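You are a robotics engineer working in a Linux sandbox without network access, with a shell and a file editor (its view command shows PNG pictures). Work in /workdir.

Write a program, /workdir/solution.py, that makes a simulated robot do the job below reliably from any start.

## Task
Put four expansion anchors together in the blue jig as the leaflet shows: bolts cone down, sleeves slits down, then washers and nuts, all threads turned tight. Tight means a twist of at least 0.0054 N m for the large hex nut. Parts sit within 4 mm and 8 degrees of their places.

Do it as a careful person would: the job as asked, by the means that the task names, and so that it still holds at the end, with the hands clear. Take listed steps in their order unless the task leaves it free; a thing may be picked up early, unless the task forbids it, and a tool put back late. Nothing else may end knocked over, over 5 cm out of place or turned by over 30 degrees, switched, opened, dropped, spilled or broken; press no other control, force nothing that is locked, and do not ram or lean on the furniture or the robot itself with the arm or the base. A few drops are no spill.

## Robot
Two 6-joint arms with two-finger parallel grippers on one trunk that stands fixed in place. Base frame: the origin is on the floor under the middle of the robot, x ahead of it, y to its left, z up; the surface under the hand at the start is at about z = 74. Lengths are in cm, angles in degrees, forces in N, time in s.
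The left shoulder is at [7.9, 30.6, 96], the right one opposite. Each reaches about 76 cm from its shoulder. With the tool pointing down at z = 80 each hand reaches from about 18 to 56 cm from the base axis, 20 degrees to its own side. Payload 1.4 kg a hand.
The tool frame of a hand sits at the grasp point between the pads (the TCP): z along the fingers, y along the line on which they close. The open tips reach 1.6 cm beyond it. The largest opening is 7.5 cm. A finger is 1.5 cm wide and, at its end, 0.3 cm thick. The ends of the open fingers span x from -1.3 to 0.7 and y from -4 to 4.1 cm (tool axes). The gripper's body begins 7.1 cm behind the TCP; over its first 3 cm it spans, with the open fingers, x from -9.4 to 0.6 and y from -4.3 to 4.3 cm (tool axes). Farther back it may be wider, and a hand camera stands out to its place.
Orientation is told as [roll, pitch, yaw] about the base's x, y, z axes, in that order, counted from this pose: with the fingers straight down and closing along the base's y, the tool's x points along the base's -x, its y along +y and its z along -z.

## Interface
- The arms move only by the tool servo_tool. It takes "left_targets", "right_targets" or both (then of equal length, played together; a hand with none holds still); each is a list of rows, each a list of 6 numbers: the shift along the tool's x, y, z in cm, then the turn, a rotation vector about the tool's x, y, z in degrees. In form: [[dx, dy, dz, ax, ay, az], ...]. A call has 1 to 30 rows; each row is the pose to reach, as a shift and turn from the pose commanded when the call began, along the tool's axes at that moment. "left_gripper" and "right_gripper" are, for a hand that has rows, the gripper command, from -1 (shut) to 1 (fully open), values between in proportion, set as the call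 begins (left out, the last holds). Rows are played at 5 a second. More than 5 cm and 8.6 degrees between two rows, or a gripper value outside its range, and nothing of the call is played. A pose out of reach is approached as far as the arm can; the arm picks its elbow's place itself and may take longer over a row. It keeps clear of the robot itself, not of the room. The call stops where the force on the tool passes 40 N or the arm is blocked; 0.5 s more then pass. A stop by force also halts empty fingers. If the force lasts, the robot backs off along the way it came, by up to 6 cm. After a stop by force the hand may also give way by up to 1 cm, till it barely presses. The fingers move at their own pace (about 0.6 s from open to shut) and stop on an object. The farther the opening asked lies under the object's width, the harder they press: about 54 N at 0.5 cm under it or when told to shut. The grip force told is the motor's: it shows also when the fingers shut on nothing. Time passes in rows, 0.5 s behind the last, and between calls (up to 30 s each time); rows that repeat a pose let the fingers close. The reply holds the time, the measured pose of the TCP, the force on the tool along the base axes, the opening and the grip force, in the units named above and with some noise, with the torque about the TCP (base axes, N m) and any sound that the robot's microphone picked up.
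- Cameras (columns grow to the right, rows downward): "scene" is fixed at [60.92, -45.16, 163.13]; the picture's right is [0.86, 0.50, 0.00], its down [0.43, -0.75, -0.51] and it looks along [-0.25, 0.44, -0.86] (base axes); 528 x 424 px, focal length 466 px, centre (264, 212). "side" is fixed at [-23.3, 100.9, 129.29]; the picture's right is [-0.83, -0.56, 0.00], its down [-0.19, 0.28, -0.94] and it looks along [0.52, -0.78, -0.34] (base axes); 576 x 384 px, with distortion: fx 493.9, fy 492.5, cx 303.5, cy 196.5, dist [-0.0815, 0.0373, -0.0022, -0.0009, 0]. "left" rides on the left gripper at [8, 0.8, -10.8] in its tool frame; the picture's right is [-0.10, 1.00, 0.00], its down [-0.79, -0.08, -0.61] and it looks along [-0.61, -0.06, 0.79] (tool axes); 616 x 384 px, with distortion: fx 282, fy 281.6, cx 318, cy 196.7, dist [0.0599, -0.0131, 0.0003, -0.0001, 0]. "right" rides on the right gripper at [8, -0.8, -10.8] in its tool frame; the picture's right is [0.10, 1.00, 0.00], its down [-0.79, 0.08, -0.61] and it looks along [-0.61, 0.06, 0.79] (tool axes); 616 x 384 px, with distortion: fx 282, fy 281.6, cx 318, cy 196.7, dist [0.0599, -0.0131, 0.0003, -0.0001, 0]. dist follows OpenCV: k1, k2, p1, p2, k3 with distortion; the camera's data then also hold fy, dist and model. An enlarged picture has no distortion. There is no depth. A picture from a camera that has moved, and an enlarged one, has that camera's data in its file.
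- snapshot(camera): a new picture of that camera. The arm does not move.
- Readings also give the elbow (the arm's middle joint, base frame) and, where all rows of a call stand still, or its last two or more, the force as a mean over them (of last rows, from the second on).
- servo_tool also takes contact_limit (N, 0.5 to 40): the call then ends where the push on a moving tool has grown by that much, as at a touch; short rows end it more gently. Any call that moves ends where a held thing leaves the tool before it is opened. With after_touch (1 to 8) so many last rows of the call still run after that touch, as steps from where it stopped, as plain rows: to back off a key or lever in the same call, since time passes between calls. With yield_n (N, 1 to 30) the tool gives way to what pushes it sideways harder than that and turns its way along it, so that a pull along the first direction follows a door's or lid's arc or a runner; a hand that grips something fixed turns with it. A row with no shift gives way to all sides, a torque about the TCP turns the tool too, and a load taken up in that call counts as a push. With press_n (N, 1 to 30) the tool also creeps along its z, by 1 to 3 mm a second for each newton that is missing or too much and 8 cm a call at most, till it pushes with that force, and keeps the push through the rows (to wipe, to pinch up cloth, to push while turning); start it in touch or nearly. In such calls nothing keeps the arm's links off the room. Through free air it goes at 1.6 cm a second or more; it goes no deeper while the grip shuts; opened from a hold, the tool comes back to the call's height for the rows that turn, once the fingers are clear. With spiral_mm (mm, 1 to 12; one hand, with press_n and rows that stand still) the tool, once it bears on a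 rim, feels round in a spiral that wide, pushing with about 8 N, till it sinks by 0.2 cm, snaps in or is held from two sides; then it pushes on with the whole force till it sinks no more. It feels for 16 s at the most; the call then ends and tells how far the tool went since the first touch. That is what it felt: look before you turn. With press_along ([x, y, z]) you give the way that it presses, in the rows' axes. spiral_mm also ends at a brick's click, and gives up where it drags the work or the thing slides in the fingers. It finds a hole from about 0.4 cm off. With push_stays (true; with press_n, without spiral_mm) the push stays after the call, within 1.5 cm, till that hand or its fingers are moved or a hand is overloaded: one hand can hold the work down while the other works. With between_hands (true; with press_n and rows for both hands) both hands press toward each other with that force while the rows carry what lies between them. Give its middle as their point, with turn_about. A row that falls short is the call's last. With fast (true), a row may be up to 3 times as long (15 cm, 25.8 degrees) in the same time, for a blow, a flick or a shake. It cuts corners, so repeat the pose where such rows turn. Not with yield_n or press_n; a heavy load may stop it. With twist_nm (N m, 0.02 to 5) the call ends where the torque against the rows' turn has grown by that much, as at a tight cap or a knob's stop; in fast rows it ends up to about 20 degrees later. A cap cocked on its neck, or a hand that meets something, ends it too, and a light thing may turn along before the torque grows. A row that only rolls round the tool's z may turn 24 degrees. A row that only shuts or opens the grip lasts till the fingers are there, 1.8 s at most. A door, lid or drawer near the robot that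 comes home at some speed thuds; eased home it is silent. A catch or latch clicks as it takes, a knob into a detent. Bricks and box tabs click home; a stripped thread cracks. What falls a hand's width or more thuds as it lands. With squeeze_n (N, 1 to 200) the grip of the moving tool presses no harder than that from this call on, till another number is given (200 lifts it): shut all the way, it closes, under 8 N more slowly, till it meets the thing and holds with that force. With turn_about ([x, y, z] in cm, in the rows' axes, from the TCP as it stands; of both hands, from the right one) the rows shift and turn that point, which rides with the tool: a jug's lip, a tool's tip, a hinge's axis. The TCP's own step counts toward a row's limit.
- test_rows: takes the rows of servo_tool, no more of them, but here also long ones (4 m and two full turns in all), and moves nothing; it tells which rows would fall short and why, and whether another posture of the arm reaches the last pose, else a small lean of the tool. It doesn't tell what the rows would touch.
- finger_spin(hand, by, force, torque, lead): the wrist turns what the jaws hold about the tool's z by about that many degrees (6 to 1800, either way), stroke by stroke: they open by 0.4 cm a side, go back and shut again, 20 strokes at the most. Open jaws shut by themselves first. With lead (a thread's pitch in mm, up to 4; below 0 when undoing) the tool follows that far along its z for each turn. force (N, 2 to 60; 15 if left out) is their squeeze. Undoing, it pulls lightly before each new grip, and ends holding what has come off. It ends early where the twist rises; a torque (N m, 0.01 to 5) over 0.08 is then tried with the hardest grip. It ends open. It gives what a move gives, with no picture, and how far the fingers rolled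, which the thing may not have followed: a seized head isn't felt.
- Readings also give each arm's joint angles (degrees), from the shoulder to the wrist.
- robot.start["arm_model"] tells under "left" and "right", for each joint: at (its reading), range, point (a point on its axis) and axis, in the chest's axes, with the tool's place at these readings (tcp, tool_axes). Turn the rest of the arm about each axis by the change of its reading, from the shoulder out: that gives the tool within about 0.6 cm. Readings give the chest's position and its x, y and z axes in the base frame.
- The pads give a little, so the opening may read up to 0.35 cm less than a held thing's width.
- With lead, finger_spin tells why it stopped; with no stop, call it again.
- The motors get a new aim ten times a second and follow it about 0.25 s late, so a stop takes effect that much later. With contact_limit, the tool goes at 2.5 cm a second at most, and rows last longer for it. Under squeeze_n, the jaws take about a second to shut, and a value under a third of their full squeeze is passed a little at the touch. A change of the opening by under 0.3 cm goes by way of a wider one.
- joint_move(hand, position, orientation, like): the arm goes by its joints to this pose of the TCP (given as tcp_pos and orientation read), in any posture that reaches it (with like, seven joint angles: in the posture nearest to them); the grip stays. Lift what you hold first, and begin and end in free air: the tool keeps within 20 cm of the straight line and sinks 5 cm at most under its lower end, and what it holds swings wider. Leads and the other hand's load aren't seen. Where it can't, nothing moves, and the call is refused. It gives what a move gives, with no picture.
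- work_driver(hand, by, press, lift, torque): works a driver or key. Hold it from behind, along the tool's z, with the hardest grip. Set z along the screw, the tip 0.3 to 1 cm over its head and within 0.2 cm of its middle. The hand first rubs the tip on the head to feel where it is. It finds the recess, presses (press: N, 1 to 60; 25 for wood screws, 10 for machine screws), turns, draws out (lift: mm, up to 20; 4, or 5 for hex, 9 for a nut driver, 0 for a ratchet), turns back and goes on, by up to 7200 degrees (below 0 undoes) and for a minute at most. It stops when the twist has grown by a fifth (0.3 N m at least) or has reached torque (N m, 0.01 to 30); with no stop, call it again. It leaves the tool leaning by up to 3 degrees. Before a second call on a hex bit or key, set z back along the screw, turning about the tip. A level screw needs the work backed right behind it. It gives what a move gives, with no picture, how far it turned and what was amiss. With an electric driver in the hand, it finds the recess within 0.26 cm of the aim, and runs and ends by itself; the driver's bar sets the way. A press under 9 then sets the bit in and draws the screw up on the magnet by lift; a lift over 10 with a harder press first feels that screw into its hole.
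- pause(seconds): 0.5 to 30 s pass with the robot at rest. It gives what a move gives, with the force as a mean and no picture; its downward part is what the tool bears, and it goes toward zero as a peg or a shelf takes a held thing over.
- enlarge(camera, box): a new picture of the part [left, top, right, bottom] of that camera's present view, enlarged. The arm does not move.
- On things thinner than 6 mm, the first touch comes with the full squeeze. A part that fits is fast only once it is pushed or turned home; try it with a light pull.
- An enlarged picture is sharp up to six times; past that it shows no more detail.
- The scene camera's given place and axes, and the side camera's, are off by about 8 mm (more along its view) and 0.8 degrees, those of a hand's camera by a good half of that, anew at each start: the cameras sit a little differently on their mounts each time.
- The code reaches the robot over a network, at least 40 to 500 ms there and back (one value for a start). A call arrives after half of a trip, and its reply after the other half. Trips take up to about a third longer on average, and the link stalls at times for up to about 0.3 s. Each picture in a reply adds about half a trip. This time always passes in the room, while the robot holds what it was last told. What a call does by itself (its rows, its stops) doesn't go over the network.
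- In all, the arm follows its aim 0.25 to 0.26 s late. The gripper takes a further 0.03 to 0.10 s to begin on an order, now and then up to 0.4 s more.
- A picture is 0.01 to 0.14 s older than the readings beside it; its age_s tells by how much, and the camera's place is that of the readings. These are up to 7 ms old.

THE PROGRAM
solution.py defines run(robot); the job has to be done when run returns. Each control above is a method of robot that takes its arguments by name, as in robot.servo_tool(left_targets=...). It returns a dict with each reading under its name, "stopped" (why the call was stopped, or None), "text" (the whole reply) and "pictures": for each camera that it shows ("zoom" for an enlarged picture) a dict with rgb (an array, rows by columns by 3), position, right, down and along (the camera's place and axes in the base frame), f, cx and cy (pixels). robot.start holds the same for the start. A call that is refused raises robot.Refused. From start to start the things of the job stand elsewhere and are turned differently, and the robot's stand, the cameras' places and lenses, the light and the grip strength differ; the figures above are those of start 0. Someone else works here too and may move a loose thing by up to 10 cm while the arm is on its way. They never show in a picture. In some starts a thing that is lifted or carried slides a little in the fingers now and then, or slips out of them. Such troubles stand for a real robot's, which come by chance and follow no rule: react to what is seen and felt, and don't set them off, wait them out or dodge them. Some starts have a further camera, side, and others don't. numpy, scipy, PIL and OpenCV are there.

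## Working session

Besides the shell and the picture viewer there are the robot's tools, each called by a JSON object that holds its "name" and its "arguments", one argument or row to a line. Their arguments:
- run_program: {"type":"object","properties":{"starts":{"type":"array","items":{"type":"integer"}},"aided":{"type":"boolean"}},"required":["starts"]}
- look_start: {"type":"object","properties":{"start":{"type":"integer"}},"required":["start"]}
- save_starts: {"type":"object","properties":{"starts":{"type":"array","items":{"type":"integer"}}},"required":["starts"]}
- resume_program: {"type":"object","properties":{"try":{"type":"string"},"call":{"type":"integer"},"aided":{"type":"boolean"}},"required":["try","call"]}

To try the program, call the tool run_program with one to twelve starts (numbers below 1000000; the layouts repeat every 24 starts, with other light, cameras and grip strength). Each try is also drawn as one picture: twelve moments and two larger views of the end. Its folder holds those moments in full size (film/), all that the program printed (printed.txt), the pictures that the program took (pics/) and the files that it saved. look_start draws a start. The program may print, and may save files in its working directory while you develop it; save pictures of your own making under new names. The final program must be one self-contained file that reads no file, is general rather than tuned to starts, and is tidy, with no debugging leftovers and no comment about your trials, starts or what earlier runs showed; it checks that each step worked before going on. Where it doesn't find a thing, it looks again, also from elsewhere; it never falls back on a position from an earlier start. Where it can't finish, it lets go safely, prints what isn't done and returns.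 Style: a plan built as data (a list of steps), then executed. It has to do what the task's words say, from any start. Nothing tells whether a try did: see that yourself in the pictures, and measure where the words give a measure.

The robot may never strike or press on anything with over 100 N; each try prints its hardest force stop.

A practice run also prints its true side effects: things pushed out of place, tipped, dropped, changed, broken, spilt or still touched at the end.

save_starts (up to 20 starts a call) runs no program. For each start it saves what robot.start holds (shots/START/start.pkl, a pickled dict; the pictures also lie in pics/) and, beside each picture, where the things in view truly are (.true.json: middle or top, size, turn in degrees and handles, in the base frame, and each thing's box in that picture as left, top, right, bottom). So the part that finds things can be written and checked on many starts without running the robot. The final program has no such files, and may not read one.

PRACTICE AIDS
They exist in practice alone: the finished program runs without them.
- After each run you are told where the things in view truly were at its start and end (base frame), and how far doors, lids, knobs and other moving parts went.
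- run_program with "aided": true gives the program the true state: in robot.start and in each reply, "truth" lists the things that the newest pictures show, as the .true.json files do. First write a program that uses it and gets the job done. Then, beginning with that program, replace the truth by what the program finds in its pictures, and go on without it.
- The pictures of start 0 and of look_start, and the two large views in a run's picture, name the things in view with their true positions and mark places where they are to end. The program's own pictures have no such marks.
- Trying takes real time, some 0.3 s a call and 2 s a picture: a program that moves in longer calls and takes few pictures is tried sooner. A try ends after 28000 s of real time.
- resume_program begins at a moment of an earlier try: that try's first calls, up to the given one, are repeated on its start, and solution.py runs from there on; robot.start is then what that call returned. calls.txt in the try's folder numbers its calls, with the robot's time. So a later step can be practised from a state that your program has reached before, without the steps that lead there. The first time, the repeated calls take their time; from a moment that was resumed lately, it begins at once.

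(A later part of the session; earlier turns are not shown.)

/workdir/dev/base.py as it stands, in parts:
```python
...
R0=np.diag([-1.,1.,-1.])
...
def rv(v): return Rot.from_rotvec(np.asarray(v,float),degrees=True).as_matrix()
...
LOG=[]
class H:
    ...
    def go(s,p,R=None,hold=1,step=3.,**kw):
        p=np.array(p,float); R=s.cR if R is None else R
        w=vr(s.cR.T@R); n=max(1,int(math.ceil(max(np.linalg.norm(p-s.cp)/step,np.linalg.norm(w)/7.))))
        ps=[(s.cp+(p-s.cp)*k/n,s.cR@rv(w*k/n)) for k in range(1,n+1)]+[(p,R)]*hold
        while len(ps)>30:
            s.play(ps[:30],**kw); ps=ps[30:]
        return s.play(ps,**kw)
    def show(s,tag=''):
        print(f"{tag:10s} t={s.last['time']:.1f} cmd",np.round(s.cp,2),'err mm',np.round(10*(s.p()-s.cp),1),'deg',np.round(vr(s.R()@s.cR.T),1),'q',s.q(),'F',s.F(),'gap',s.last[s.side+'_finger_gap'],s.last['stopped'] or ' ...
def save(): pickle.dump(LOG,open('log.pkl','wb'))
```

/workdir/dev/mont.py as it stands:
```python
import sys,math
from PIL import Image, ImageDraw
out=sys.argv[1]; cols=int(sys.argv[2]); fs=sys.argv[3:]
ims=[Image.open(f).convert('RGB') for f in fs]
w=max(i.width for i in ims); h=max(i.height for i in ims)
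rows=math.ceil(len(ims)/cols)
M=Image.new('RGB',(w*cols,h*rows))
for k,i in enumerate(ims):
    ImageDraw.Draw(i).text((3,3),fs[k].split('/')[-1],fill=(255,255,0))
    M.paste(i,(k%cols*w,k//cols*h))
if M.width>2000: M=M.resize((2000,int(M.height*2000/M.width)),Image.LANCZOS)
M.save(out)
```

```bash
cd /workdir; ls runs runs/*start0; cat runs/*start0/printed.txt
```

```text
runs:
003_start8
004_start0

runs/004_start0:
calls.txt
film
film.png
log.pkl
pics
printed.txt
solution.py
go         t=2.7 cmd [35. 15. 88.] err mm [-1.  -0.4  1. ] deg [-0.1  0.2  0. ] q [24.2 23.8  0.  98.5 57.8 89.8 24.2] F [-1.4  0.7  0.6] gap 7.51 
hold       t=4.5 cmd [35. 15. 88.] err mm [-1.  -0.4  1.1] deg [-0.1  0.1  0. ] q [24.2 23.8  0.  98.5 57.7 89.8 24.2] F [-1.2  0.2 -0.3] gap 7.51 
pause      t=10.3 cmd [35. 15. 88.] err mm [-0.9 -0.4  1.1] deg [-0.1  0.1  0. ] q [24.2 23.8  0.  98.5 57.7 89.8 24.2] F [-0.1  0.4  0. ] gap 7.51 
x1         t=11.3 cmd [35.1 15.  88. ] err mm [-1.3 -0.2  0.9] deg [-0.1  0.1  0.1] q [24.2 24.   0.  98.4 57.8 89.8 24.2] F [-0.2  0.2  0.5] gap 7.51 
x1         t=12.5 cmd [35.2 15.  88. ] err mm [-0.9 -0.9  0.4] deg [-0.1  0.1  0.1] q [24.2 24.3  0.  98.  57.8 89.8 24.2] F [ 0.3 -0.3 -0.1] gap 7.51 
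x1         t=13.5 cmd [35.3 15.  88. ] err mm [-0.9 -0.9 -0.3] deg [-0.1  0.1  0.1] q [24.1 24.5  0.  97.8 57.8 89.8 24.2] F [-1.7  0.9  0.3] gap 7.51 
x1         t=14.5 cmd [35.4 15.  88. ] err mm [-1.2 -1.1  0.1] deg [-0.1  0.1  0.1] q [24.1 24.6  0.  97.5 57.9 89.9 24.2] F [-0.2  0.7  0.4] gap 7.51 
x1         t=15.5 cmd [35.5 15.  88. ] err mm [-1.2 -1.6  1. ] deg [-0.1 -0.   0.1] q [24.1 24.7  0.  97.2 58.1 89.9 24.1] F [-0.8  0.1  0.1] gap 7.51 
x1         t=16.5 cmd [35.6 15.  88. ] err mm [-1.2 -1.5  0.2] deg [-0.1  0.2  0.1] q [24.  25.1  0.  96.9 58.2 89.9 24.1] F [ 0.1 -0.2  0. ] gap 7.51 
x1         t=17.7 cmd [35.7 15.  88. ] err mm [-2.  -1.9  0. ] deg [-0.1  0.1  0. ] q [24.1 25.1  0.  96.8 58.1 89.9 24.1] F [-2.2  1.3  0.6] gap 7.51 
x1         t=18.7 cmd [35.8 15.  88. ] err mm [-0.6 -2.2  0.3] deg [-0.1  0.1  0.1] q [24.  25.5  0.  96.2 58.3 89.9 24. ] F [-1.7  0.7 -0.7] gap 7.51 
x1         t=19.7 cmd [35.9 15.  88. ] err mm [-1.4 -2.   0.5] deg [-0.1 -0.   0.1] q [23.9 25.5  0.  96.2 58.3 89.9 24. ] F [-0.8 -0.8  0.2] gap 7.51 
x1         t=20.7 cmd [36. 15. 88.] err mm [-1.1 -1.5  1.3] deg [-0.2 -0.   0.1] q [23.7 25.6  0.  95.8 58.5 89.9 23.9] F [-1.1  0.2 -0.1] gap 7.51 
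x-1        t=21.7 cmd [35.9 15.  88. ] err mm [-0.2 -2.   1.4] deg [-0.2 -0.1  0.1] q [23.8 25.6  0.  95.8 58.5 89.9 23.9] F [ 0.6 -0.1 -0.2] gap 7.51 
x-1        t=22.7 cmd [35.8 15.  88. ] err mm [ 0.1 -1.5  0.5] deg [-0.1 -0.   0.1] q [23.8 25.6  0.  96.1 58.3 89.9 23.9] F [-0.2 -0.8  0.6] gap 7.51 
x-1        t=23.6 cmd [35.7 15.  88. ] err mm [-0.3 -1.1 -0.5] deg [-0.   0.3  0.1] q [23.8 25.6  0.  96.3 58.3 89.9 23.9] F [ 1.8 -0.4  0. ] gap 7.51 
x-1        t=24.7 cmd [35.6 15.  88. ] err mm [-0.3 -1.  -1.1] deg [0.  0.4 0. ] q [23.9 25.6  0.  96.5 58.3 89.9 23.9] F [ 0.8 -0.5  0.4] gap 7.51 
x-1        t=25.6 cmd [35.5 15.  88. ] err mm [-0.6 -0.6 -1.1] deg [ 0.1  0.5 -0. ] q [23.9 25.4  0.  96.7 58.3 89.9 23.9] F [-0.7  0.1 -0.8] gap 7.51 
x-1        t=26.6 cmd [35.4 15.  88. ] err mm [-0.2 -0.9 -0.9] deg [ 0.   0.4 -0.1] q [24.  25.2  0.  97.  58.2 89.9 23.9] F [ 2.4 -1.5 -1.3] gap 7.51 
x-1        t=27.6 cmd [35.3 15.  88. ] err mm [-0.  -0.4 -1.1] deg [ 0.1  0.5 -0. ] q [24.  25.1  0.  97.2 58.2 89.9 24. ] F [ 0.3 -0.1  0.2] gap 7.51 
x-1        t=28.6 cmd [35.2 15.  88. ] err mm [ 0.1 -0.2 -0.8] deg [ 0.1  0.5 -0. ] q [24.  24.8  0.  97.5 58.1 89.9 24. ] F [ 1.2 -1.  -0.8] gap 7.51 
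x-1        t=29.6 cmd [35.1 15.  88. ] err mm [-1.   0.6 -2. ] deg [ 0.1  0.6 -0. ] q [24.  24.6  0.  98.2 57.7 89.9 24.1] F [ 0.4 -0.6  0. ] gap 7.51 
x-1        t=30.5 cmd [35. 15. 88.] err mm [-0.5  0.8 -2.1] deg [ 0.1  0.5 -0. ] q [24.1 24.4  0.  98.4 57.7 89.9 24.1] F [ 1.5 -1.3  0.2] gap 7.51 
x-1        t=31.5 cmd [34.9 15.  88. ] err mm [-1.1  0.1 -1.4] deg [ 0.1  0.5 -0. ] q [24.2 24.1  0.  98.7 57.7 89.9 24.2] F [0.6 0.3 0.6] gap 7.51 
x-1        t=32.5 cmd [34.8 15.  88. ] err mm [-0.5  0.2 -1.6] deg [ 0.1  0.5 -0. ] q [24.2 24.1  0.  98.8 57.7 89.9 24.2] F [ 0.7 -0.3  0.3] gap 7.51 
x-1        t=33.5 cmd [34.7 15.  88. ] err mm [ 0.1  0.6 -1.8] deg [ 0.1  0.6 -0. ] q [24.2 24.   0.  99.  57.6 89.9 24.2] F [1.3 0.7 0.3] gap 7.51 
x-1        t=34.5 cmd [34.6 15.  88. ] err mm [-0.5 -0.1 -1. ] deg [ 0.1  0.5 -0. ] q [24.4 23.7  0.  99.3 57.5 89.9 24.4] F [ 0.3 -1.  -0.9] gap 7.51 
x-1        t=35.4 cmd [34.5 15.  88. ] err mm [-0.3  0.8 -1.1] deg [ 0.1  0.5 -0. ] q [24.4 23.4  0.  99.6 57.4 89.9 24.4] F [0.6 0.1 0. ] gap 7.51 
x-1        t=36.5 cmd [34.4 15.  88. ] err mm [-1.   1.2 -0.6] deg [ 0.1  0.6 -0. ] q [ 24.4  23.1   0.  100.   57.4  89.9  24.4] F [ 0.2 -0.5 -0.7] gap 7.51 
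x-1        t=37.5 cmd [34.3 15.  88. ] err mm [-0.3  0.5 -0.9] deg [ 0.1  0.6 -0. ] q [ 24.5  23.1   0.  100.   57.4  89.9  24.6] F [ 0.9 -1.   0.3] gap 7.51 
x-1        t=38.4 cmd [34.2 15.  88. ] err mm [ 0.2  0.7 -0.7] deg [ 0.1  0.6 -0. ] q [ 24.6  23.    0.  100.2  57.4  89.9  24.6] F [ 0.1 -0.7 -0.4] gap 7.51 
x-1        t=39.4 cmd [34.1 15.  88. ] err mm [ 0.4  0.8 -0.8] deg [ 0.1  0.6 -0. ] q [ 24.6  22.9   0.  100.4  57.3  89.9  24.6] F [-0.3  1.1 -0.2] gap 7.51 
x-1        t=40.4 cmd [34. 15. 88.] err mm [ 1.1  1.  -0.7] deg [ 0.1  0.6 -0. ] q [ 24.6  22.8   0.  100.6  57.3  89.9  24.6] F [ 0.8  0.3 -0.3] gap 7.51 
x1         t=41.4 cmd [34.1 15.  88. ] err mm [-0.9  0.9 -0.9] deg [0.  0.3 0. ] q [ 24.6  22.4   0.  101.1  56.8  89.8  24.6] F [-0.8 -0.9 -0.1] gap 7.51 
x1         t=42.4 cmd [34.2 15.  88. ] err mm [-1.2  0.3 -0.4] deg [-0.1  0.2  0. ] q [ 24.7  22.4   0.  100.9  56.9  89.8  24.7] F [-0.4  0.4  0.1] gap 7.51 
x1         t=43.4 cmd [34.3 15.  88. ] err mm [-1.3 -0.3  0.5] deg [-0.2  0.   0. ] q [ 24.6  22.4   0.  100.7  56.9  89.8  24.6] F [-0.9  0.4  0.1] gap 7.51 
x1         t=44.4 cmd [34.4 15.  88. ] err mm [-1.1 -0.4  0.7] deg [-0.2 -0.1 -0. ] q [ 24.6  22.4   0.  100.5  56.9  89.8  24.6] F [-0.2  0.1 -0.5] gap 7.51 
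x1         t=45.3 cmd [34.5 15.  88. ] err mm [-0.8  0.5  0.5] deg [-0.2 -0.1  0.2] q [ 24.4  22.7   0.  100.2  57.   89.8  24.6] F [-2.1  0.6 -0.9] gap 7.51 
x1         t=46.3 cmd [34.6 15.  88. ] err mm [-1.2 -0.2  0. ] deg [-0.2 -0.1 -0. ] q [ 24.5  22.9   0.  100.1  56.9  89.8  24.5] F [-0.6 -0.4  0.4] gap 7.51 
x1         t=47.3 cmd [34.7 15.  88. ] err mm [-0.4 -0.8  0.7] deg [-0.2 -0.2  0.1] q [24.5 23.1  0.  99.5 57.1 89.8 24.5] F [-1.3  0.   0.6] gap 7.51 
x1         t=48.3 cmd [34.8 15.  88. ] err mm [-1.3 -0.8  0.7] deg [-0.3 -0.2  0.1] q [24.5 23.1  0.  99.5 57.1 89.8 24.5] F [-0.6 -0.2 -1. ] gap 7.51 
x1         t=49.2 cmd [34.9 15.  88. ] err mm [-0.9 -1.2  0.3] deg [-0.3 -0.2 -0. ] q [24.4 23.4  0.  99.3 57.1 89.8 24.4] F [-0.7  0.3 -0.2] gap 7.51 
x1         t=50.2 cmd [35. 15. 88.] err mm [ 0.3 -0.7  0.9] deg [-0.3 -0.2 -0. ] q [24.2 23.7  0.  98.7 57.3 89.8 24.3] F [-0.9  0.  -1.3] gap 7.51 
y1         t=51.2 cmd [35.  15.1 88. ] err mm [ 0.5 -1.5  1. ] deg [-0.3 -0.3 -0. ] q [24.2 23.6  0.  98.7 57.3 89.8 24.2] F [ 0.3 -1.3 -0.4] gap 7.51 
y1         t=52.2 cmd [35.  15.2 88. ] err mm [-0.3 -1.   0.3] deg [-0.2 -0.1  0.1] q [23.9 23.6  0.  98.9 57.3 89.8 24. ] F [ 0.6 -0.4 -0.2] gap 7.51 
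y1         t=53.2 cmd [35.  15.3 88. ] err mm [ 0.1 -1.   0.2] deg [-0.2 -0.1 -0. ] q [23.8 23.6  0.  98.9 57.3 89.9 23.9] F [ 0.9 -0.5  0.3] gap 7.51 
y1         t=54.2 cmd [35.  15.4 88. ] err mm [ 0.3 -0.9  0.3] deg [-0.2 -0.1 -0. ] q [23.6 23.7  0.  98.9 57.3 89.9 23.7] F [0.4 0.2 0.7] gap 7.51 
y1         t=55.2 cmd [35.  15.5 88. ] err mm [ 0.6 -0.8  0.1] deg [-0.2 -0.   0.1] q [23.5 23.6  0.  99.  57.3 89.9 23.6] F [ 0.8 -0.2  0.6] gap 7.51 
y1         t=56.1 cmd [35.  15.6 88. ] err mm [ 0.2 -1.1 -0.5] deg [-0.1  0.1  0.1] q [23.4 23.6  0.  99.1 57.3 89.9 23.5] F [ 0.3 -0.2  0.5] gap 7.51 
y1         t=57.1 cmd [35.  15.7 88. ] err mm [-0.7 -0.7 -1.3] deg [-0.1  0.2  0.1] q [23.3 23.6  0.  99.4 57.2 89.9 23.3] F [0.1 0.4 1. ] gap 7.51 
y1         t=58.1 cmd [35.  15.8 88. ] err mm [-0.9 -1.5 -1.2] deg [-0.   0.2  0.1] q [23.2 23.5  0.  99.5 57.2 89.9 23.3] F [-0.3 -0.1  0. ] gap 7.51 
y1         t=59.1 cmd [35.  15.9 88. ] err mm [-1.  -0.5 -1.3] deg [-0.   0.3  0.1] q [23.  23.5  0.  99.6 57.2 89.9 23. ] F [ 0.7 -0.1 -0.4] gap 7.51 
y1         t=60.1 cmd [35. 16. 88.] err mm [-1.  -1.5 -1.3] deg [-0.   0.3  0.1] q [23.  23.5  0.  99.6 57.2 89.9 23. ] F [1.1 0.7 0.8] gap 7.51 
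y-1        t=61.1 cmd [35.  15.9 88. ] err mm [-1.  -0.5 -1.3] deg [-0.   0.3  0.1] q [23.  23.5  0.  99.6 57.2 89.9 23. ] F [ 0.5 -1.3  0. ] gap 7.51 
y-1        t=62.0 cmd [35.  15.8 88. ] err mm [-1.2  0.2 -1.4] deg [0.  0.3 0. ] q [23.  23.5  0.  99.6 57.2 89.9 23.1] F [ 0.4 -0.2  0. ] gap 7.51 
y-1        t=63.1 cmd [35.  15.7 88. ] err mm [-1.2 -0.1 -0.9] deg [ 0.   0.2 -0.1] q [23.3 23.4  0.  99.5 57.2 89.9 23.1] F [ 1.9  0.  -0.4] gap 7.51 
y-1        t=64.2 cmd [35.  15.6 88. ] err mm [-1.  1. -1.] deg [ 0.   0.2 -0.1] q [23.2 23.5  0.  99.5 57.2 89.9 23.1] F [ 0.9 -0.2  0. ] gap 7.51 
y-1        t=65.1 cmd [35.  15.5 88. ] err mm [-1.1  0.4 -0.9] deg [-0.1  0.2  0. ] q [23.4 23.5  0.  99.5 57.2 89.9 23.4] F [ 0.   0.9 -0.7] gap 7.51 
y-1        t=66.1 cmd [35.  15.4 88. ] err mm [-0.5  0.  -0.4] deg [-0.1  0.   0. ] q [23.6 23.5  0.  99.3 57.2 89.9 23.5] F [-1.3  0.5  0.1] gap 7.51 
y-1        t=67.1 cmd [35.  15.3 88. ] err mm [-0.1  0.   0.4] deg [-0.2 -0.1 -0. ] q [23.7 23.5  0.  99.  57.3 89.9 23.7] F [ 1.2 -0.8  0.1] gap 7.51 
y-1        t=68.1 cmd [35.  15.2 88. ] err mm [-0.3  0.   0.4] deg [-0.2 -0.2 -0. ] q [23.9 23.5  0.  99.  57.2 89.9 23.8] F [-0.5  0.  -1.1] gap 7.51 
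y-1        t=69.1 cmd [35.  15.1 88. ] err mm [-0.6  0.1  0.5] deg [-0.2 -0.2 -0. ] q [24.  23.5  0.  99.  57.2 89.9 24. ] F [ 0.   0.7 -0.4] gap 7.51 
y-1        t=70.0 cmd [35. 15. 88.] err mm [-0.3  0.9  0.3] deg [-0.2 -0.1 -0. ] q [24.  23.6  0.  98.9 57.2 89.9 24. ] F [-0.1  0.3 -0.1] gap 7.51 
y-1        t=71.0 cmd [35.  14.9 88. ] err mm [-1.1  0.2  0.1] deg [-0.2 -0.1 -0. ] q [24.3 23.6  0.  98.9 57.2 89.9 24.3] F [-0.7  0.7 -0.6] gap 7.51 
y-1        t=72.0 cmd [35.  14.8 88. ] err mm [-0.8  1.1  0. ] deg [-0.2 -0.1 -0. ] q [24.3 23.7  0.  98.8 57.2 89.8 24.3] F [ 0.1 -0.7 -0.5] gap 7.51 
y-1        t=73.0 cmd [35.  14.7 88. ] err mm [-0.5 -0.1  0.9] deg [-0.3 -0.2 -0.1] q [24.6 23.8  0.  98.5 57.4 89.8 24.5] F [ 0.3 -0.7  0. ] gap 7.51 
y-1        t=74.0 cmd [35.  14.6 88. ] err mm [-1.3  0.2  0.8] deg [-0.2 -0.2 -0.1] q [24.8 23.8  0.  98.5 57.4 89.8 24.7] F [-0.5 -0.3 -0.3] gap 7.51 
y-1        t=75.0 cmd [35.  14.5 88. ] err mm [-1.   0.8  0.3] deg [-0.2 -0.1 -0.1] q [24.8 24.   0.  98.4 57.4 89.8 24.7] F [-0.4  0.2 -0.5] gap 7.51 
y-1        t=76.1 cmd [35.  14.4 88. ] err mm [-1.1  0.2  0.1] deg [-0.2 -0.1 -0.1] q [25.  24.1  0.  98.3 57.4 89.8 25. ] F [-0.6  0.  -0.1] gap 7.51 
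y-1        t=77.1 cmd [35.  14.3 88. ] err mm [-1.1  1.2  0.1] deg [-0.2 -0.1 -0.1] q [25.  24.1  0.  98.3 57.4 89.8 25. ] F [-0.7  0.5 -1. ] gap 7.51 
y-1        t=78.0 cmd [35.  14.2 88. ] err mm [-0.2  0.5 -0.1] deg [-0.2 -0.1 -0.1] q [25.2 24.4  0.  97.9 57.5 89.8 25.1] F [-1.1  0.5 -0.1] gap 7.51 
y-1        t=79.0 cmd [35.  14.1 88. ] err mm [ 0.   1.5 -0.1] deg [-0.3 -0.2 -0.1] q [25.2 24.4  0.  97.9 57.5 89.8 25.1] F [-0.3  0.7  0.1] gap 7.51 
y-1        t=80.1 cmd [35. 14. 88.] err mm [ 0.6  0.8 -0.1] deg [-0.3 -0.2 -0. ] q [25.4 24.6  0.  97.5 57.6 89.8 25.3] F [ 1.  -0.4  0.4] gap 7.51 
y1         t=81.0 cmd [35.  14.1 88. ] err mm [ 0.8  0.1 -0.1] deg [-0.3 -0.2 -0. ] q [25.3 24.6  0.  97.5 57.6 89.8 25.3] F [ 0.5 -0.1  0.5] gap 7.51 
y1         t=82.0 cmd [35.  14.2 88. ] err mm [ 0.7 -0.9 -0.1] deg [-0.3 -0.2 -0. ] q [25.3 24.7  0.  97.5 57.6 89.8 25.3] F [-0.2  0.2 -0.1] gap 7.51 
y1         t=83.0 cmd [35.  14.3 88. ] err mm [ 0.7 -1.2 -0.1] deg [-0.2 -0.1  0.1] q [25.2 24.6  0.  97.6 57.6 89.8 25.3] F [-0.3 -0.4  0.8] gap 7.51 
y1         t=84.0 cmd [35.  14.4 88. ] err mm [-0.2 -1.4 -1.3] deg [-0.1  0.1  0.1] q [25.2 24.6  0.  97.8 57.6 89.8 25.2] F [-0.1  0.3  0.6] gap 7.51 
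y1         t=84.9 cmd [35.  14.5 88. ] err mm [ 0.1 -1.6 -1.1] deg [-0.1  0.1  0. ] q [25.1 24.6  0.  97.8 57.6 89.8 25.1] F [ 0.7 -0.5  0.2] gap 7.51 
y1         t=85.9 cmd [35.  14.6 88. ] err mm [-0.5 -1.5 -1.4] deg [-0.1  0.2  0. ] q [24.9 24.6  0.  98.  57.6 89.8 25. ] F [ 0.7 -0.8  0.6] gap 7.51 
y1         t=86.9 cmd [35.  14.7 88. ] err mm [-1.4 -1.1 -1.6] deg [-0.   0.3  0.1] q [24.8 24.5  0.  98.2 57.6 89.9 24.8] F [-0.9  0.5  0.3] gap 7.51 
y1         t=87.9 cmd [35.  14.8 88. ] err mm [-0.7 -1.2 -1.6] deg [-0.   0.3  0.1] q [24.6 24.4  0.  98.3 57.5 89.9 24.7] F [1.  0.6 0. ] gap 7.51 
y1         t=88.9 cmd [35.  14.9 88. ] err mm [-0.9 -1.7 -1.3] deg [-0.1  0.2  0.1] q [24.6 24.3  0.  98.4 57.5 89.9 24.6] F [ 1.  -0.4  0.5] gap 7.51 
y1         t=89.9 cmd [35. 15. 88.] err mm [-0.9 -0.9 -1.8] deg [-0.   0.3  0.1] q [24.3 24.2  0.  98.6 57.5 89.9 24.4] F [ 0.4  0.1 -0.5] gap 7.51 
z1         t=90.8 cmd [35.  15.  88.1] err mm [-1.1 -1.  -2.7] deg [0.  0.3 0. ] q [24.4 24.2  0.  98.6 57.5 89.9 24.4] F [ 1.  -0.8 -0.6] gap 7.51 
z1         t=91.8 cmd [35.  15.  88.2] err mm [-1.5 -1.  -3. ] deg [0.  0.3 0. ] q [24.4 24.1  0.  98.6 57.6 89.9 24.4] F [-0.6 -0.6 -1. ] gap 7.51 
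z1         t=92.8 cmd [35.  15.  88.3] err mm [-1.5 -0.5 -2.6] deg [0.  0.4 0. ] q [24.3 24.   0.  98.4 57.9 89.9 24.3] F [-0.4  0.7 -0.2] gap 7.51 
z1         t=93.8 cmd [35.  15.  88.4] err mm [-1.1 -0.6 -2.8] deg [0.  0.3 0. ] q [24.3 24.   0.  98.3 58.  89.9 24.3] F [ 1.4 -0.1  0.1] gap 7.51 
z1         t=94.8 cmd [35.  15.  88.5] err mm [-1.4 -0.9 -2.6] deg [0.  0.3 0. ] q [24.3 23.8  0.  98.1 58.3 89.9 24.3] F [ 0.4 -0.6 -1. ] gap 7.51 
z1         t=95.8 cmd [35.  15.  88.6] err mm [-0.8 -1.  -2.2] deg [0.  0.3 0. ] q [24.3 23.8  0.  97.8 58.5 89.9 24.3] F [ 0.4 -0.3  0.7] gap 7.51 
z1         t=96.8 cmd [35.  15.  88.7] err mm [-0.3 -0.7 -2.1] deg [-0.1  0.1  0. ] q [24.3 23.7  0.  97.8 58.5 89.9 24.3] F [-0.1 -1.   0.2] gap 7.51 
z1         t=97.8 cmd [35.  15.  88.8] err mm [-1.3 -0.2 -2.9] deg [0.  0.3 0. ] q [24.2 23.7  0.  97.8 58.8 89.9 24.3] F [-1.2  0.4 -1.1] gap 7.51 
z1         t=98.8 cmd [35.  15.  88.9] err mm [-1.5 -0.4 -3.9] deg [0.  0.3 0. ] q [24.3 23.7  0.  97.8 58.8 89.9 24.3] F [ 0.2 -0.6  0.4] gap 7.51 
z1         t=99.8 cmd [35. 15. 89.] err mm [-2.3 -0.5 -2.5] deg [ 0.   0.3 -0.1] q [24.4 23.3  0.  97.7 59.3 89.9 24.3] F [1.1 0.8 0.5] gap 7.51 
z-1        t=100.7 cmd [35.  15.  88.9] err mm [-2.  -0.1 -2. ] deg [0.  0.3 0. ] q [24.3 23.4  0.  97.7 59.1 89.9 24.3] F [ 0.1  0.5 -0.2] gap 7.51 
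z-1        t=101.7 cmd [35.  15.  88.8] err mm [-1.8 -0.1 -1.1] deg [0.  0.2 0. ] q [24.2 23.4  0.  97.7 59.1 89.9 24.3] F [ 0.5 -0.3  0.5] gap 7.51 
z-1        t=102.7 cmd [35.  15.  88.7] err mm [-1.3 -0.5 -0.1] deg [-0.1  0.2  0. ] q [24.3 23.4  0.  97.7 59.  89.9 24.3] F [-0.6 -0.6 -0.2] gap 7.51 
z-1        t=103.7 cmd [35.  15.  88.6] err mm [-1.1 -0.9  0.5] deg [-0.1  0.   0. ] q [24.3 23.4  0.  97.8 58.8 89.9 24.3] F [-0.1  0.   0.2] gap 7.51 
z-1        t=104.7 cmd [35.  15.  88.5] err mm [ 0.  -1.3  1.1] deg [-0.2 -0.2 -0. ] q [24.3 23.4  0.  97.8 58.5 89.9 24.3] F [ 0.8  0.6 -0.2] gap 7.51 
z-1        t=105.7 cmd [35.  15.  88.4] err mm [-0.4 -0.8  1.3] deg [-0.2 -0.1 -0. ] q [24.2 23.4  0.  98.1 58.3 89.9 24.3] F [ 0.2 -0.6  0.1] gap 7.51 
z-1        t=106.7 cmd [35.  15.  88.3] err mm [-0.4 -1.7  2.1] deg [-0.2 -0.2 -0. ] q [24.4 23.4  0.  98.1 58.2 89.9 24.3] F [-0.9  0.   1.4] gap 7.51 
z-1        t=107.7 cmd [35.  15.  88.2] err mm [ 0.1 -1.2  1.9] deg [-0.3 -0.3 -0. ] q [24.3 23.5  0.  98.2 58.  89.9 24.3] F [-0.4  0.5 -0.1] gap 7.51 
z-1        t=108.7 cmd [35.  15.  88.1] err mm [-0.5 -1.   2.1] deg [-0.3 -0.2 -0. ] q [24.3 23.5  0.  98.4 57.8 89.9 24.3] F [-0.9 -0.7  0.4] gap 7.51 
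z-1        t=109.7 cmd [35. 15. 88.] err mm [ 0.2 -0.9  2.7] deg [-0.3 -0.3 -0. ] q [24.3 23.6  0.  98.4 57.7 89.9 24.3] F [ 0.1 -0.1  0.8] gap 7.51 
z-1        t=110.6 cmd [35.  15.  87.9] err mm [-0.3 -1.2  2.5] deg [-0.3 -0.2 -0. ] q [24.3 23.6  0.  98.6 57.5 89.9 24.3] F [0.4 0.9 0.2] gap 7.51 
z-1        t=111.6 cmd [35.  15.  87.8] err mm [-0.8 -1.   1.8] deg [-0.2 -0.1 -0. ] q [24.3 23.8  0.  98.9 57.2 89.9 24.3] F [-0.2  0.3  0.4] gap 7.51 
z-1        t=112.6 cmd [35.  15.  87.7] err mm [-0.3 -0.7  1.6] deg [-0.3 -0.3 -0. ] q [24.2 23.7  0.  99.1 56.8 89.9 24.2] F [ 0.  -0.5  1. ] gap 7.51 
z-1        t=113.6 cmd [35.  15.  87.6] err mm [-0.5 -1.   1.8] deg [-0.3 -0.3 -0. ] q [24.3 23.8  0.  99.3 56.6 89.9 24.3] F [0.5 0.1 0.2] gap 7.51 
z-1        t=114.6 cmd [35.  15.  87.5] err mm [-0.6 -1.   2.4] deg [-0.3 -0.3 -0. ] q [24.3 23.8  0.  99.4 56.4 89.9 24.3] F [0.  0.  0.5] gap 7.51 
z-1        t=115.7 cmd [35.  15.  87.4] err mm [-0.6 -0.6  1.5] deg [-0.2 -0.1 -0. ] q [24.2 24.   0.  99.5 56.3 89.9 24.2] F [-0.2  0.9 -0.4] gap 7.51 
z-1        t=116.6 cmd [35.  15.  87.3] err mm [-1.2 -0.7  1.1] deg [-0.2 -0.2 -0. ] q [24.3 24.   0.  99.8 55.9 89.9 24.3] F [ 0.8  0.2 -0.3] gap 7.51 
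z-1        t=117.6 cmd [35.  15.  87.2] err mm [-1.3 -0.5  1.5] deg [-0.2  0.   0. ] q [24.3 24.2  0.  99.8 55.9 89.9 24.3] F [-1.2  0.3 -0.3] gap 7.51 
z-1        t=118.6 cmd [35.  15.  87.1] err mm [-0.8 -1.3  2.1] deg [-0.2 -0.2 -0.1] q [24.4 24.2  0.  99.8 55.7 89.9 24.3] F [ 0.7 -0.4  1.3] gap 7.51 
z-1        t=119.6 cmd [35. 15. 87.] err mm [-0.8 -0.6  2.3] deg [-0.2 -0.2 -0. ] q [ 24.3  24.2   0.  100.   55.5  89.9  24.2] F [-0.2 -0.4  0.8] gap 7.51 
z1         t=120.6 cmd [35.  15.  87.1] err mm [-0.9 -0.3  1.5] deg [-0.2 -0.2 -0. ] q [ 24.2  24.2   0.  100.   55.6  89.9  24.2] F [-0.5 -1.  -0.7] gap 7.51 
z1         t=121.5 cmd [35.  15.  87.2] err mm [-1.4 -0.6  0.6] deg [-0.2 -0.1 -0. ] q [24.3 24.2  0.  99.9 55.7 89.9 24.3] F [-0.3  1.  -0.6] gap 7.51 
z1         t=122.5 cmd [35.  15.  87.3] err mm [-1.2 -0.5 -0.4] deg [-0.2 -0.1 -0. ] q [24.3 24.2  0.  99.9 55.7 89.9 24.3] F [ 0.4 -0.3 -0.1] gap 7.51 
z1         t=123.5 cmd [35.  15.  87.4] err mm [-0.8 -0.9 -0.7] deg [-0.2 -0.1 -0. ] q [24.3 24.2  0.  99.8 55.9 89.9 24.3] F [-0.8  0.2  0.1] gap 7.51 
z1         t=124.5 cmd [35.  15.  87.5] err mm [-0.8 -0.8 -0.5] deg [-0.2  0.   0. ] q [24.3 24.2  0.  99.5 56.3 89.9 24.3] F [-0.1 -0.6 -0.7] gap 7.51 
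z1         t=125.5 cmd [35.  15.  87.6] err mm [-0.5 -1.  -0.9] deg [-0.1  0.  -0.1] q [24.3 24.2  0.  99.3 56.4 89.9 24.3] F [ 0.7 -0.1 -1.3] gap 7.51 
z1         t=126.5 cmd [35.  15.  87.7] err mm [-0.1 -0.6 -1. ] deg [-0.2  0.   0. ] q [24.2 24.2  0.  99.1 56.6 89.9 24.2] F [-1.4 -0.2 -0.3] gap 7.51 
z1         t=127.5 cmd [35.  15.  87.8] err mm [-0.4 -0.9 -1.9] deg [-0.1  0.   0. ] q [24.3 24.2  0.  99.1 56.7 89.9 24.3] F [-1.1 -0.3 -1.3] gap 7.51 
z1         t=128.4 cmd [35.  15.  87.9] err mm [-0.9 -0.2 -2.4] deg [-0.1  0.1  0. ] q [24.2 24.2  0.  99.  56.9 89.9 24.2] F [ 0.3  0.1 -0.4] gap 7.51 
z1         t=129.4 cmd [35. 15. 88.] err mm [-0.8 -0.3 -2.4] deg [0.  0.2 0. ] q [24.2 24.2  0.  98.9 57.1 89.9 24.2] F [-0.2  0.2 -0.2] gap 7.51 
```

```bash
cd /workdir; cat dev/base.py > solution.py; cat >> solution.py <<'E'
def look(h,cam=None,box=None):
    cam=cam or h.side
    r=h.r.snapshot(camera=cam) if box is None else h.r.enlarge(camera=cam,box=[int(b) for b in box])
    LOG.append(dict(side=h.side,cam=cam,pic=list(r['pictures'].values())[0],r=h.last))
def aim(h,target,dist,tilt,az,roll=0):
    # tool leaning outward by tilt, heading az; target lies in the upper part of the picture
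    R=rv([0,0,az])@rv([0,-tilt,0])@R0@rv([0,0,roll])
    d=R@np.array([-np.sin(np.radians(20)),0,np.cos(np.radians(20))])
    cam=np.array(target)-dist*d
    h.go(cam-R@np.array([8,0,-10.8]),R,hold=1); h.show()
def run(robot):
    L=H(robot,'left'); Rr=H(robot,'right')
    J=[38.5,7.4,77.4]
    for dist,tilt,az,roll in [(30,0,0,0),(30,0,-40,0),(30,0,-76,0),(24,0,-76,0),(30,0,-110,0),(30,0,20,0),(30,0,60,0),(30,25,-35,0),(30,45,-35,0),(36,45,-35,0),(32,25,-35,45),(32,25,-35,-45),(32,-15,-35,0),(38,0,-35,0)]:
        aim(L,J,dist,tilt,az,roll); look(L)
    aim(L,[35.3,6.6,77.4],21,0,-35); look(L); look(L,box=[240,50,380,140])
    look(L,box=[220,130,420,260])
    aim(L,[45,31.6,76],24,0,0); look(L); look(L,box=[220,30,420,160])
    aim(L,[45,31.6,76],24,0,85); look(L); look(L,box=[220,30,420,160])
    L.go([30,40,97],R0)
    for dist,tilt,az,roll in [(30,0,40,0),(30,0,100,0),(30,0,0,0),(30,25,45,0),(30,45,45,0),(32,25,45,45),(32,25,45,-45)]:
        aim(Rr,J,dist,tilt,az,roll); look(Rr)
    aim(Rr,[48,-23,77],28,10,0); look(Rr); look(Rr,box=[220,30,420,160])
    aim(Rr,[48,-23,77],28,45,0); look(Rr); look(Rr,box=[220,30,420,160])
    aim(Rr,[35.8,-8.5,75],22,0,30); look(Rr); look(Rr,box=[270,70,370,135])
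    for g in (0,-0.5,-1):
        Rr.go(Rr.cp,hold=3,grip=g); look(Rr,box=[218,130,418,255])
    save()
E
```

```text
(no output)
```

{"name": "run_program", "arguments": {
  "starts": [0]
}}

```text
start 0: the program ran to its end; ended at 96 s after 68 calls; force stops 0; side effects: none; picture: runs/005_start0/film.png
truly, at the start (base frame, cm): blue anchor jig middle [38.5, 7.4, 75.7], turned 14.0 degrees; large cone bolt middle [40.1, 31.3, 76.0], turned 4.0 degrees; long slit sleeve middle [51.8, -16.1, 77.7], turned -90.0 degrees; large washer middle [45.8, -16.1, 75.4], turned -90.0 degrees; large cone bolt middle [44.6, 31.6, 76.0], turned -176.0 degrees; long slit sleeve middle [51.8, -20.7, 77.7], turned -70.0 degrees; large washer middle [45.8, -20.7, 75.4], turned -90.0 degrees; large cone bolt middle [48.9, 31.9, 76.0], turned 4.0 degrees; long slit sleeve middle [51.8, -25.3, 77.7], turned -50.0 degrees; large washer middle [45.8, -25.3, 75.4], turned -90.0 degrees; large cone bolt middle [53.3, 32.2, 76.0], turned 4.0 degrees; long slit sleeve middle [51.8, -29.9, 77.7], turned -30.0 degrees; large washer middle [45.8, -29.9, 75.4], turned -90.0 degrees; large hex nut middle [43.3, -36.4, 74.5], turned -78.0 degrees; large hex nut middle [35.8, -8.5, 74.5], turned 117.0 degrees; large hex nut middle [34.5, -28.7, 74.5], turned -110.0 degrees
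truly, at the end (base frame, cm): blue anchor jig middle [38.5, 7.4, 75.7], turned 14.0 degrees; large cone bolt middle [40.1, 31.3, 76.0], turned 4.0 degrees; long slit sleeve middle [51.8, -16.1, 77.7], turned -90.0 degrees; large washer middle [45.8, -16.1, 75.4], turned -90.0 degrees; large cone bolt middle [44.6, 31.6, 76.0], turned -176.0 degrees; long slit sleeve middle [51.8, -20.7, 77.7], turned -70.0 degrees; large washer middle [45.8, -20.7, 75.4], turned -90.0 degrees; large cone bolt middle [48.9, 31.9, 76.0], turned 4.0 degrees; long slit sleeve middle [51.8, -25.3, 77.7], turned -50.0 degrees; large washer middle [45.8, -25.3, 75.4], turned -90.0 degrees; large cone bolt middle [53.3, 32.2, 76.0], turned 4.0 degrees; long slit sleeve middle [51.8, -29.9, 77.7], turned -30.0 degrees; large washer middle [45.8, -29.9, 75.4], turned -90.0 degrees; large hex nut middle [43.3, -36.4, 74.5], turned -78.0 degrees; large hex nut middle [35.8, -8.5, 74.5], turned 117.0 degrees; large hex nut middle [34.5, -28.7, 74.5], turned -110.0 degrees
-0.1  0.5] gap 7.51 
           t=38.1 cmd [40.26  6.17 96.78] err mm [-21.1   6.  -15.9] deg [-7.7 -9.  14.2] q [33.1 43.6  0.  51.5 87.7 86.7 12. ] F [-1.4  0.5 -2. ] gap 7.51 
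           t=40.3 cmd [ 34.41  10.27 102.31] err mm [-37.5  -2.7 -33.5] deg [-7.7 -8.5 13.7] q [37.1  8.5  0.  92.4 67.6 90.4 15.8] F [1.  0.  0.2] gap 7.51 
           t=42.9 cmd [35.97  6.13 86.33] err mm [ -3.2 -15.7 -20.3] deg [-7.9 -8.6 13.7] q [39.  30.   0.  97.4 40.9 90.8 17.7] F [ 0.2  0.5 -0.1] gap 7.51 
           t=46.9 cmd [44.79 31.6  87.75] err mm [-66.8  -1.3 -47.1] deg [-7.4 -8.8 14. ] q [ -7.4  20.8   0.  115.1  35.3  82.5   7.1] F [-0.9 -0.3  0.2] gap 7.51 
           t=51.3 cmd [44.98 31.39 87.75] err mm [-65.9  -3.7 -48.1] deg [-7.8 -8.5 13.7] q [-14.1  15.6   0.  126.   30.9  81.2  85.3] F [ 0.4 -0.4 -0.7] gap 7.51 
           t=58.1 cmd [36.77  5.95 94.79] err mm [-18.  -93.5  27.2] deg [  0.2  -0.3 -12.3] q [41.1 39.4  0.  52.6 87.7 90.1 13.4] F [-1.3 -1.9 -1.1] gap 7.49 
           t=61.3 cmd [38.89  5.17 94.79] err mm [-22.  -99.1  23.1] deg [ -0.2   0.1 -12.4] q [ 43.9  37.3   0.   57.1  85.8  90.1 -43.7] F [-0.6  0.  -0.1] gap 7.49 
           t=65.7 cmd [36.24  7.4  94.79] err mm [-16.5 -92.8  23.2] deg [ -0.1   0.  -11.8] q [39.7 36.9  0.  57.7 85.5 90.1 51.5] F [ 0.5  0.8 -0.4] gap 7.49 
           t=68.7 cmd [31.85  0.75 92.21] err mm [-27.9 -81.6  24.2] deg [  0.   -0.  -12.3] q [ 45.6  -1.4   0.  114.5  42.4  95.4  11.8] F [ 0.5  0.4 -0.7] gap 7.49 
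           t=70.7 cmd [28.67 -2.43 88.1 ] err mm [-33.7 -73.8  25.5] deg [  0.1   0.  -12.1] q [ 52.1 -24.5   0.  149.4  11.7 103.4  13.9] F [ 0.3 -0.2 -0.4] gap 7.49 
           t=73.7 cmd [29.93  1.78 93.98] err mm [-26.5 -79.2  23.7] deg [  0.1  -0.3 -11.8] q [ 44.4  -6.7   0.  116.8  45.1  94.9  55.1] F [ 0.  -0.9 -1.3] gap 7.49 
           t=77.7 cmd [32.88 -1.17 93.98] err mm [-33.3 -83.7  23. ] deg [  0.    0.  -12.3] q [ 48.6  -5.1   0.  115.4  45.6  96.7 -30.5] F [ 0.  -0.4  0.4] gap 7.49 
           t=81.6 cmd [ 43.75 -23.    92.  ] err mm [ -82.9 -103.3   23. ] deg [ -0.   -0.1 -12.1] q [ -6.7   6.    0.  105.8  58.1  90.9   5.3] F [-0.5  0.6 -0.5] gap 7.49 
           t=84.6 cmd [ 35.92 -23.    86.85] err mm [-79.9 -86.   24.1] deg [  0.4  -0.  -12.1] q [  0.6 -43.9   0.  160.5  19.1  98.8   9.3] F [ 1.  -0.4  0.6] gap 7.49 
           t=88.1 cmd [36.21 -8.26 84.87] err mm [-49.7 -88.8  24.1] deg [  0.   -0.3 -12.5] q [ 25.8  16.3   0.  110.9  52.6  90.1   8.2] F [-1.2  0.3 -0.7] gap 7.49
```

```bash
cd /workdir; head -14 runs/005_start0/printed.txt | cut -c1-170; python3 -c "
import pickle
L=pickle.load(open('runs/005_start0/log.pkl','rb'))
seen=0
for e in L:
    if 'cp' in e:
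        ls=[l for l in e['r']['text'].split('\n') if not l.startswith(('left_','right_','time','chest'))]
        print(ls, e['r']['stopped'])
" | head -16 | cut -c1-400; P=runs/005_start0/pics; python3 dev/mont.py dev/m.png 3 $(ls $P/*_left.png | sed -n 2,13p)
```

```text
           t=3.2 cmd [36.24  7.4  94.79] err mm [2.1 1.3 0.9] deg [-0.4 -0.   0.2] q [32.7 32.5  0.  69.9 77.5 89.7 32.8] F [-3.1  1.6 -0.1] gap 7.51 
           t=5.8 cmd [36.77  8.85 94.79] err mm [ 0.1  0.8 -1.9] deg [0.2 0.2 0.2] q [35.  33.6  0.  68.8 77.8 90.  -4.8] F [ 0.6 -1.2 -0.4] gap 7.51 
           t=8.4 cmd [37.95  9.59 94.79] err mm [-0.4  0.8 -2.1] deg [0.1 0.3 0.5] q [ 36.6  32.3   0.   70.8  77.3  89.9 -38.9] F [-1.2  1.4 -0.7] gap 7.51 
           t=10.2 cmd [38.45  7.6  89.15] err mm [1.5 0.7 2. ] deg [-0.1  0.1 -0.1] q [ 38.3  37.1   0.   75.1  67.8  89.9 -37.9] F [-1.   0.2 -1. ] gap 7.51 
           t=12.6 cmd [39.27  9.52 94.79] err mm [-0.5 -1.3 -3.7] deg [0.1 0.3 0.3] q [ 37.9  29.9   0.   74.8  75.6  89.9 -71.8] F [ 0.2 -0.5  0.2] gap 7.51 
           t=17.8 cmd [36.38  6.63 94.79] err mm [-0.8 -0.3 -1.8] deg [ 0.3  0.4 -0.4] q [32.4 31.6  0.  71.9 77.  90.  52. ] F [ 0.2  0.1 -0.1] gap 7.51 
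           t=20.4 cmd [37.37  5.44 94.79] err mm [-0.8 -0.4 -2. ] deg [ 0.3  0.4 -0.2] q [31.8 28.   0.  77.3 75.2 90.  91.7] F [ 0.  -0.1 -0.3] gap 7.51 
           t=24.7 cmd [30.8  12.79 92.21] err mm [-0.  -0.  -1.1] deg [-0.1  0.4  0.1] q [ 3.460e+01 -4.900e+00  0.000e+00  1.236e+02  3.650e+01  8.970e+01
 -1.000e-01] F [-0.9 -0.1  0. ] gap 7.51 
           t=26.6 cmd [27.12 15.37 88.1 ] err mm [ 0.  -1.6  0.2] deg [0.2 0.1 0.1] q [ 3.510e+01 -2.910e+01  0.000e+00  1.582e+02  6.000e+00  9.010e+01
  1.000e-01] F [ 0.5 -0.6  0. ] gap 7.51 
           t=28.4 cmd [22.66 18.49 90.63] err mm [ 16.4 -12.9  -7.4] deg [-0.1 -0.2  0.1] q [ 35.  -43.9   0.  159.3  19.5  90.1   0. ] F [0.9 0.4 0.1] gap 7.51 
           t=31.5 cmd [31.48 14.86 93.98] err mm [ 13.7 -11.7  -8.1] deg [-0.3 -0.1 -0.1] q [ 37.1  -5.5   0.  123.1  37.2  90.7 -43.1] F [-1.6  0.6 -0.6] gap 7.51 
           t=35.5 cmd [29.09 11.45 93.98] err mm [ 14.  -11.6  -9.3] deg [ 0.2  0.  -0.1] q [ 32.9  -5.1   0.  122.8  37.4  89.2  43. ] F [ 0.  -0.1  0.5] gap 7.51 
["left joints allow a turn about the tool's z of: [160.0, -80.0]"] None
["left joints allow a turn about the tool's z of: [110.0, -120.0]"] None
["left joints allow a turn about the tool's z of: [80.0, -160.0]"] None
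["left joints allow a turn about the tool's z of: [80.0, -160.0]"] None
["left joints allow a turn about the tool's z of: [40.0, -200.0]"] None
["left joints allow a turn about the tool's z of: [180.0, -60.0]"] None
["left joints allow a turn about the tool's z of: [220.0, -20.0]"] None
["left joints allow a turn about the tool's z of: [120.0, -120.0]"] None
["left joints allow a turn about the tool's z of: [100.0, -120.0]"] None
["left hand out of reach, approached as far as the arm can: row 3 (row 3: the arm would meet the robot's body; short by 2.0 cm and 0.0 degrees)", "left joints allow a turn about the tool's z of: [120.0, 0.0]"] None
["left joints allow a turn about the tool's z of: [70.0, -170.0]"] None
["left joints allow a turn about the tool's z of: [170.0, -70.0]"] None
['left hand out of reach, approached as far as the arm can: row 7 (row 7: joint 4 at its end (1 is at the shoulder); short by 1.2 cm and 5.0 degrees)', "left joints allow a turn about the tool's z of: [130.0, -110.0]"] None
["left joints allow a turn about the tool's z of: [140.0, -100.0]"] None
["left joints allow a turn about the tool's z of: [140.0, -100.0]"] None
["left joints allow a turn about the tool's z of: [130.0, -110.0]"] None
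```

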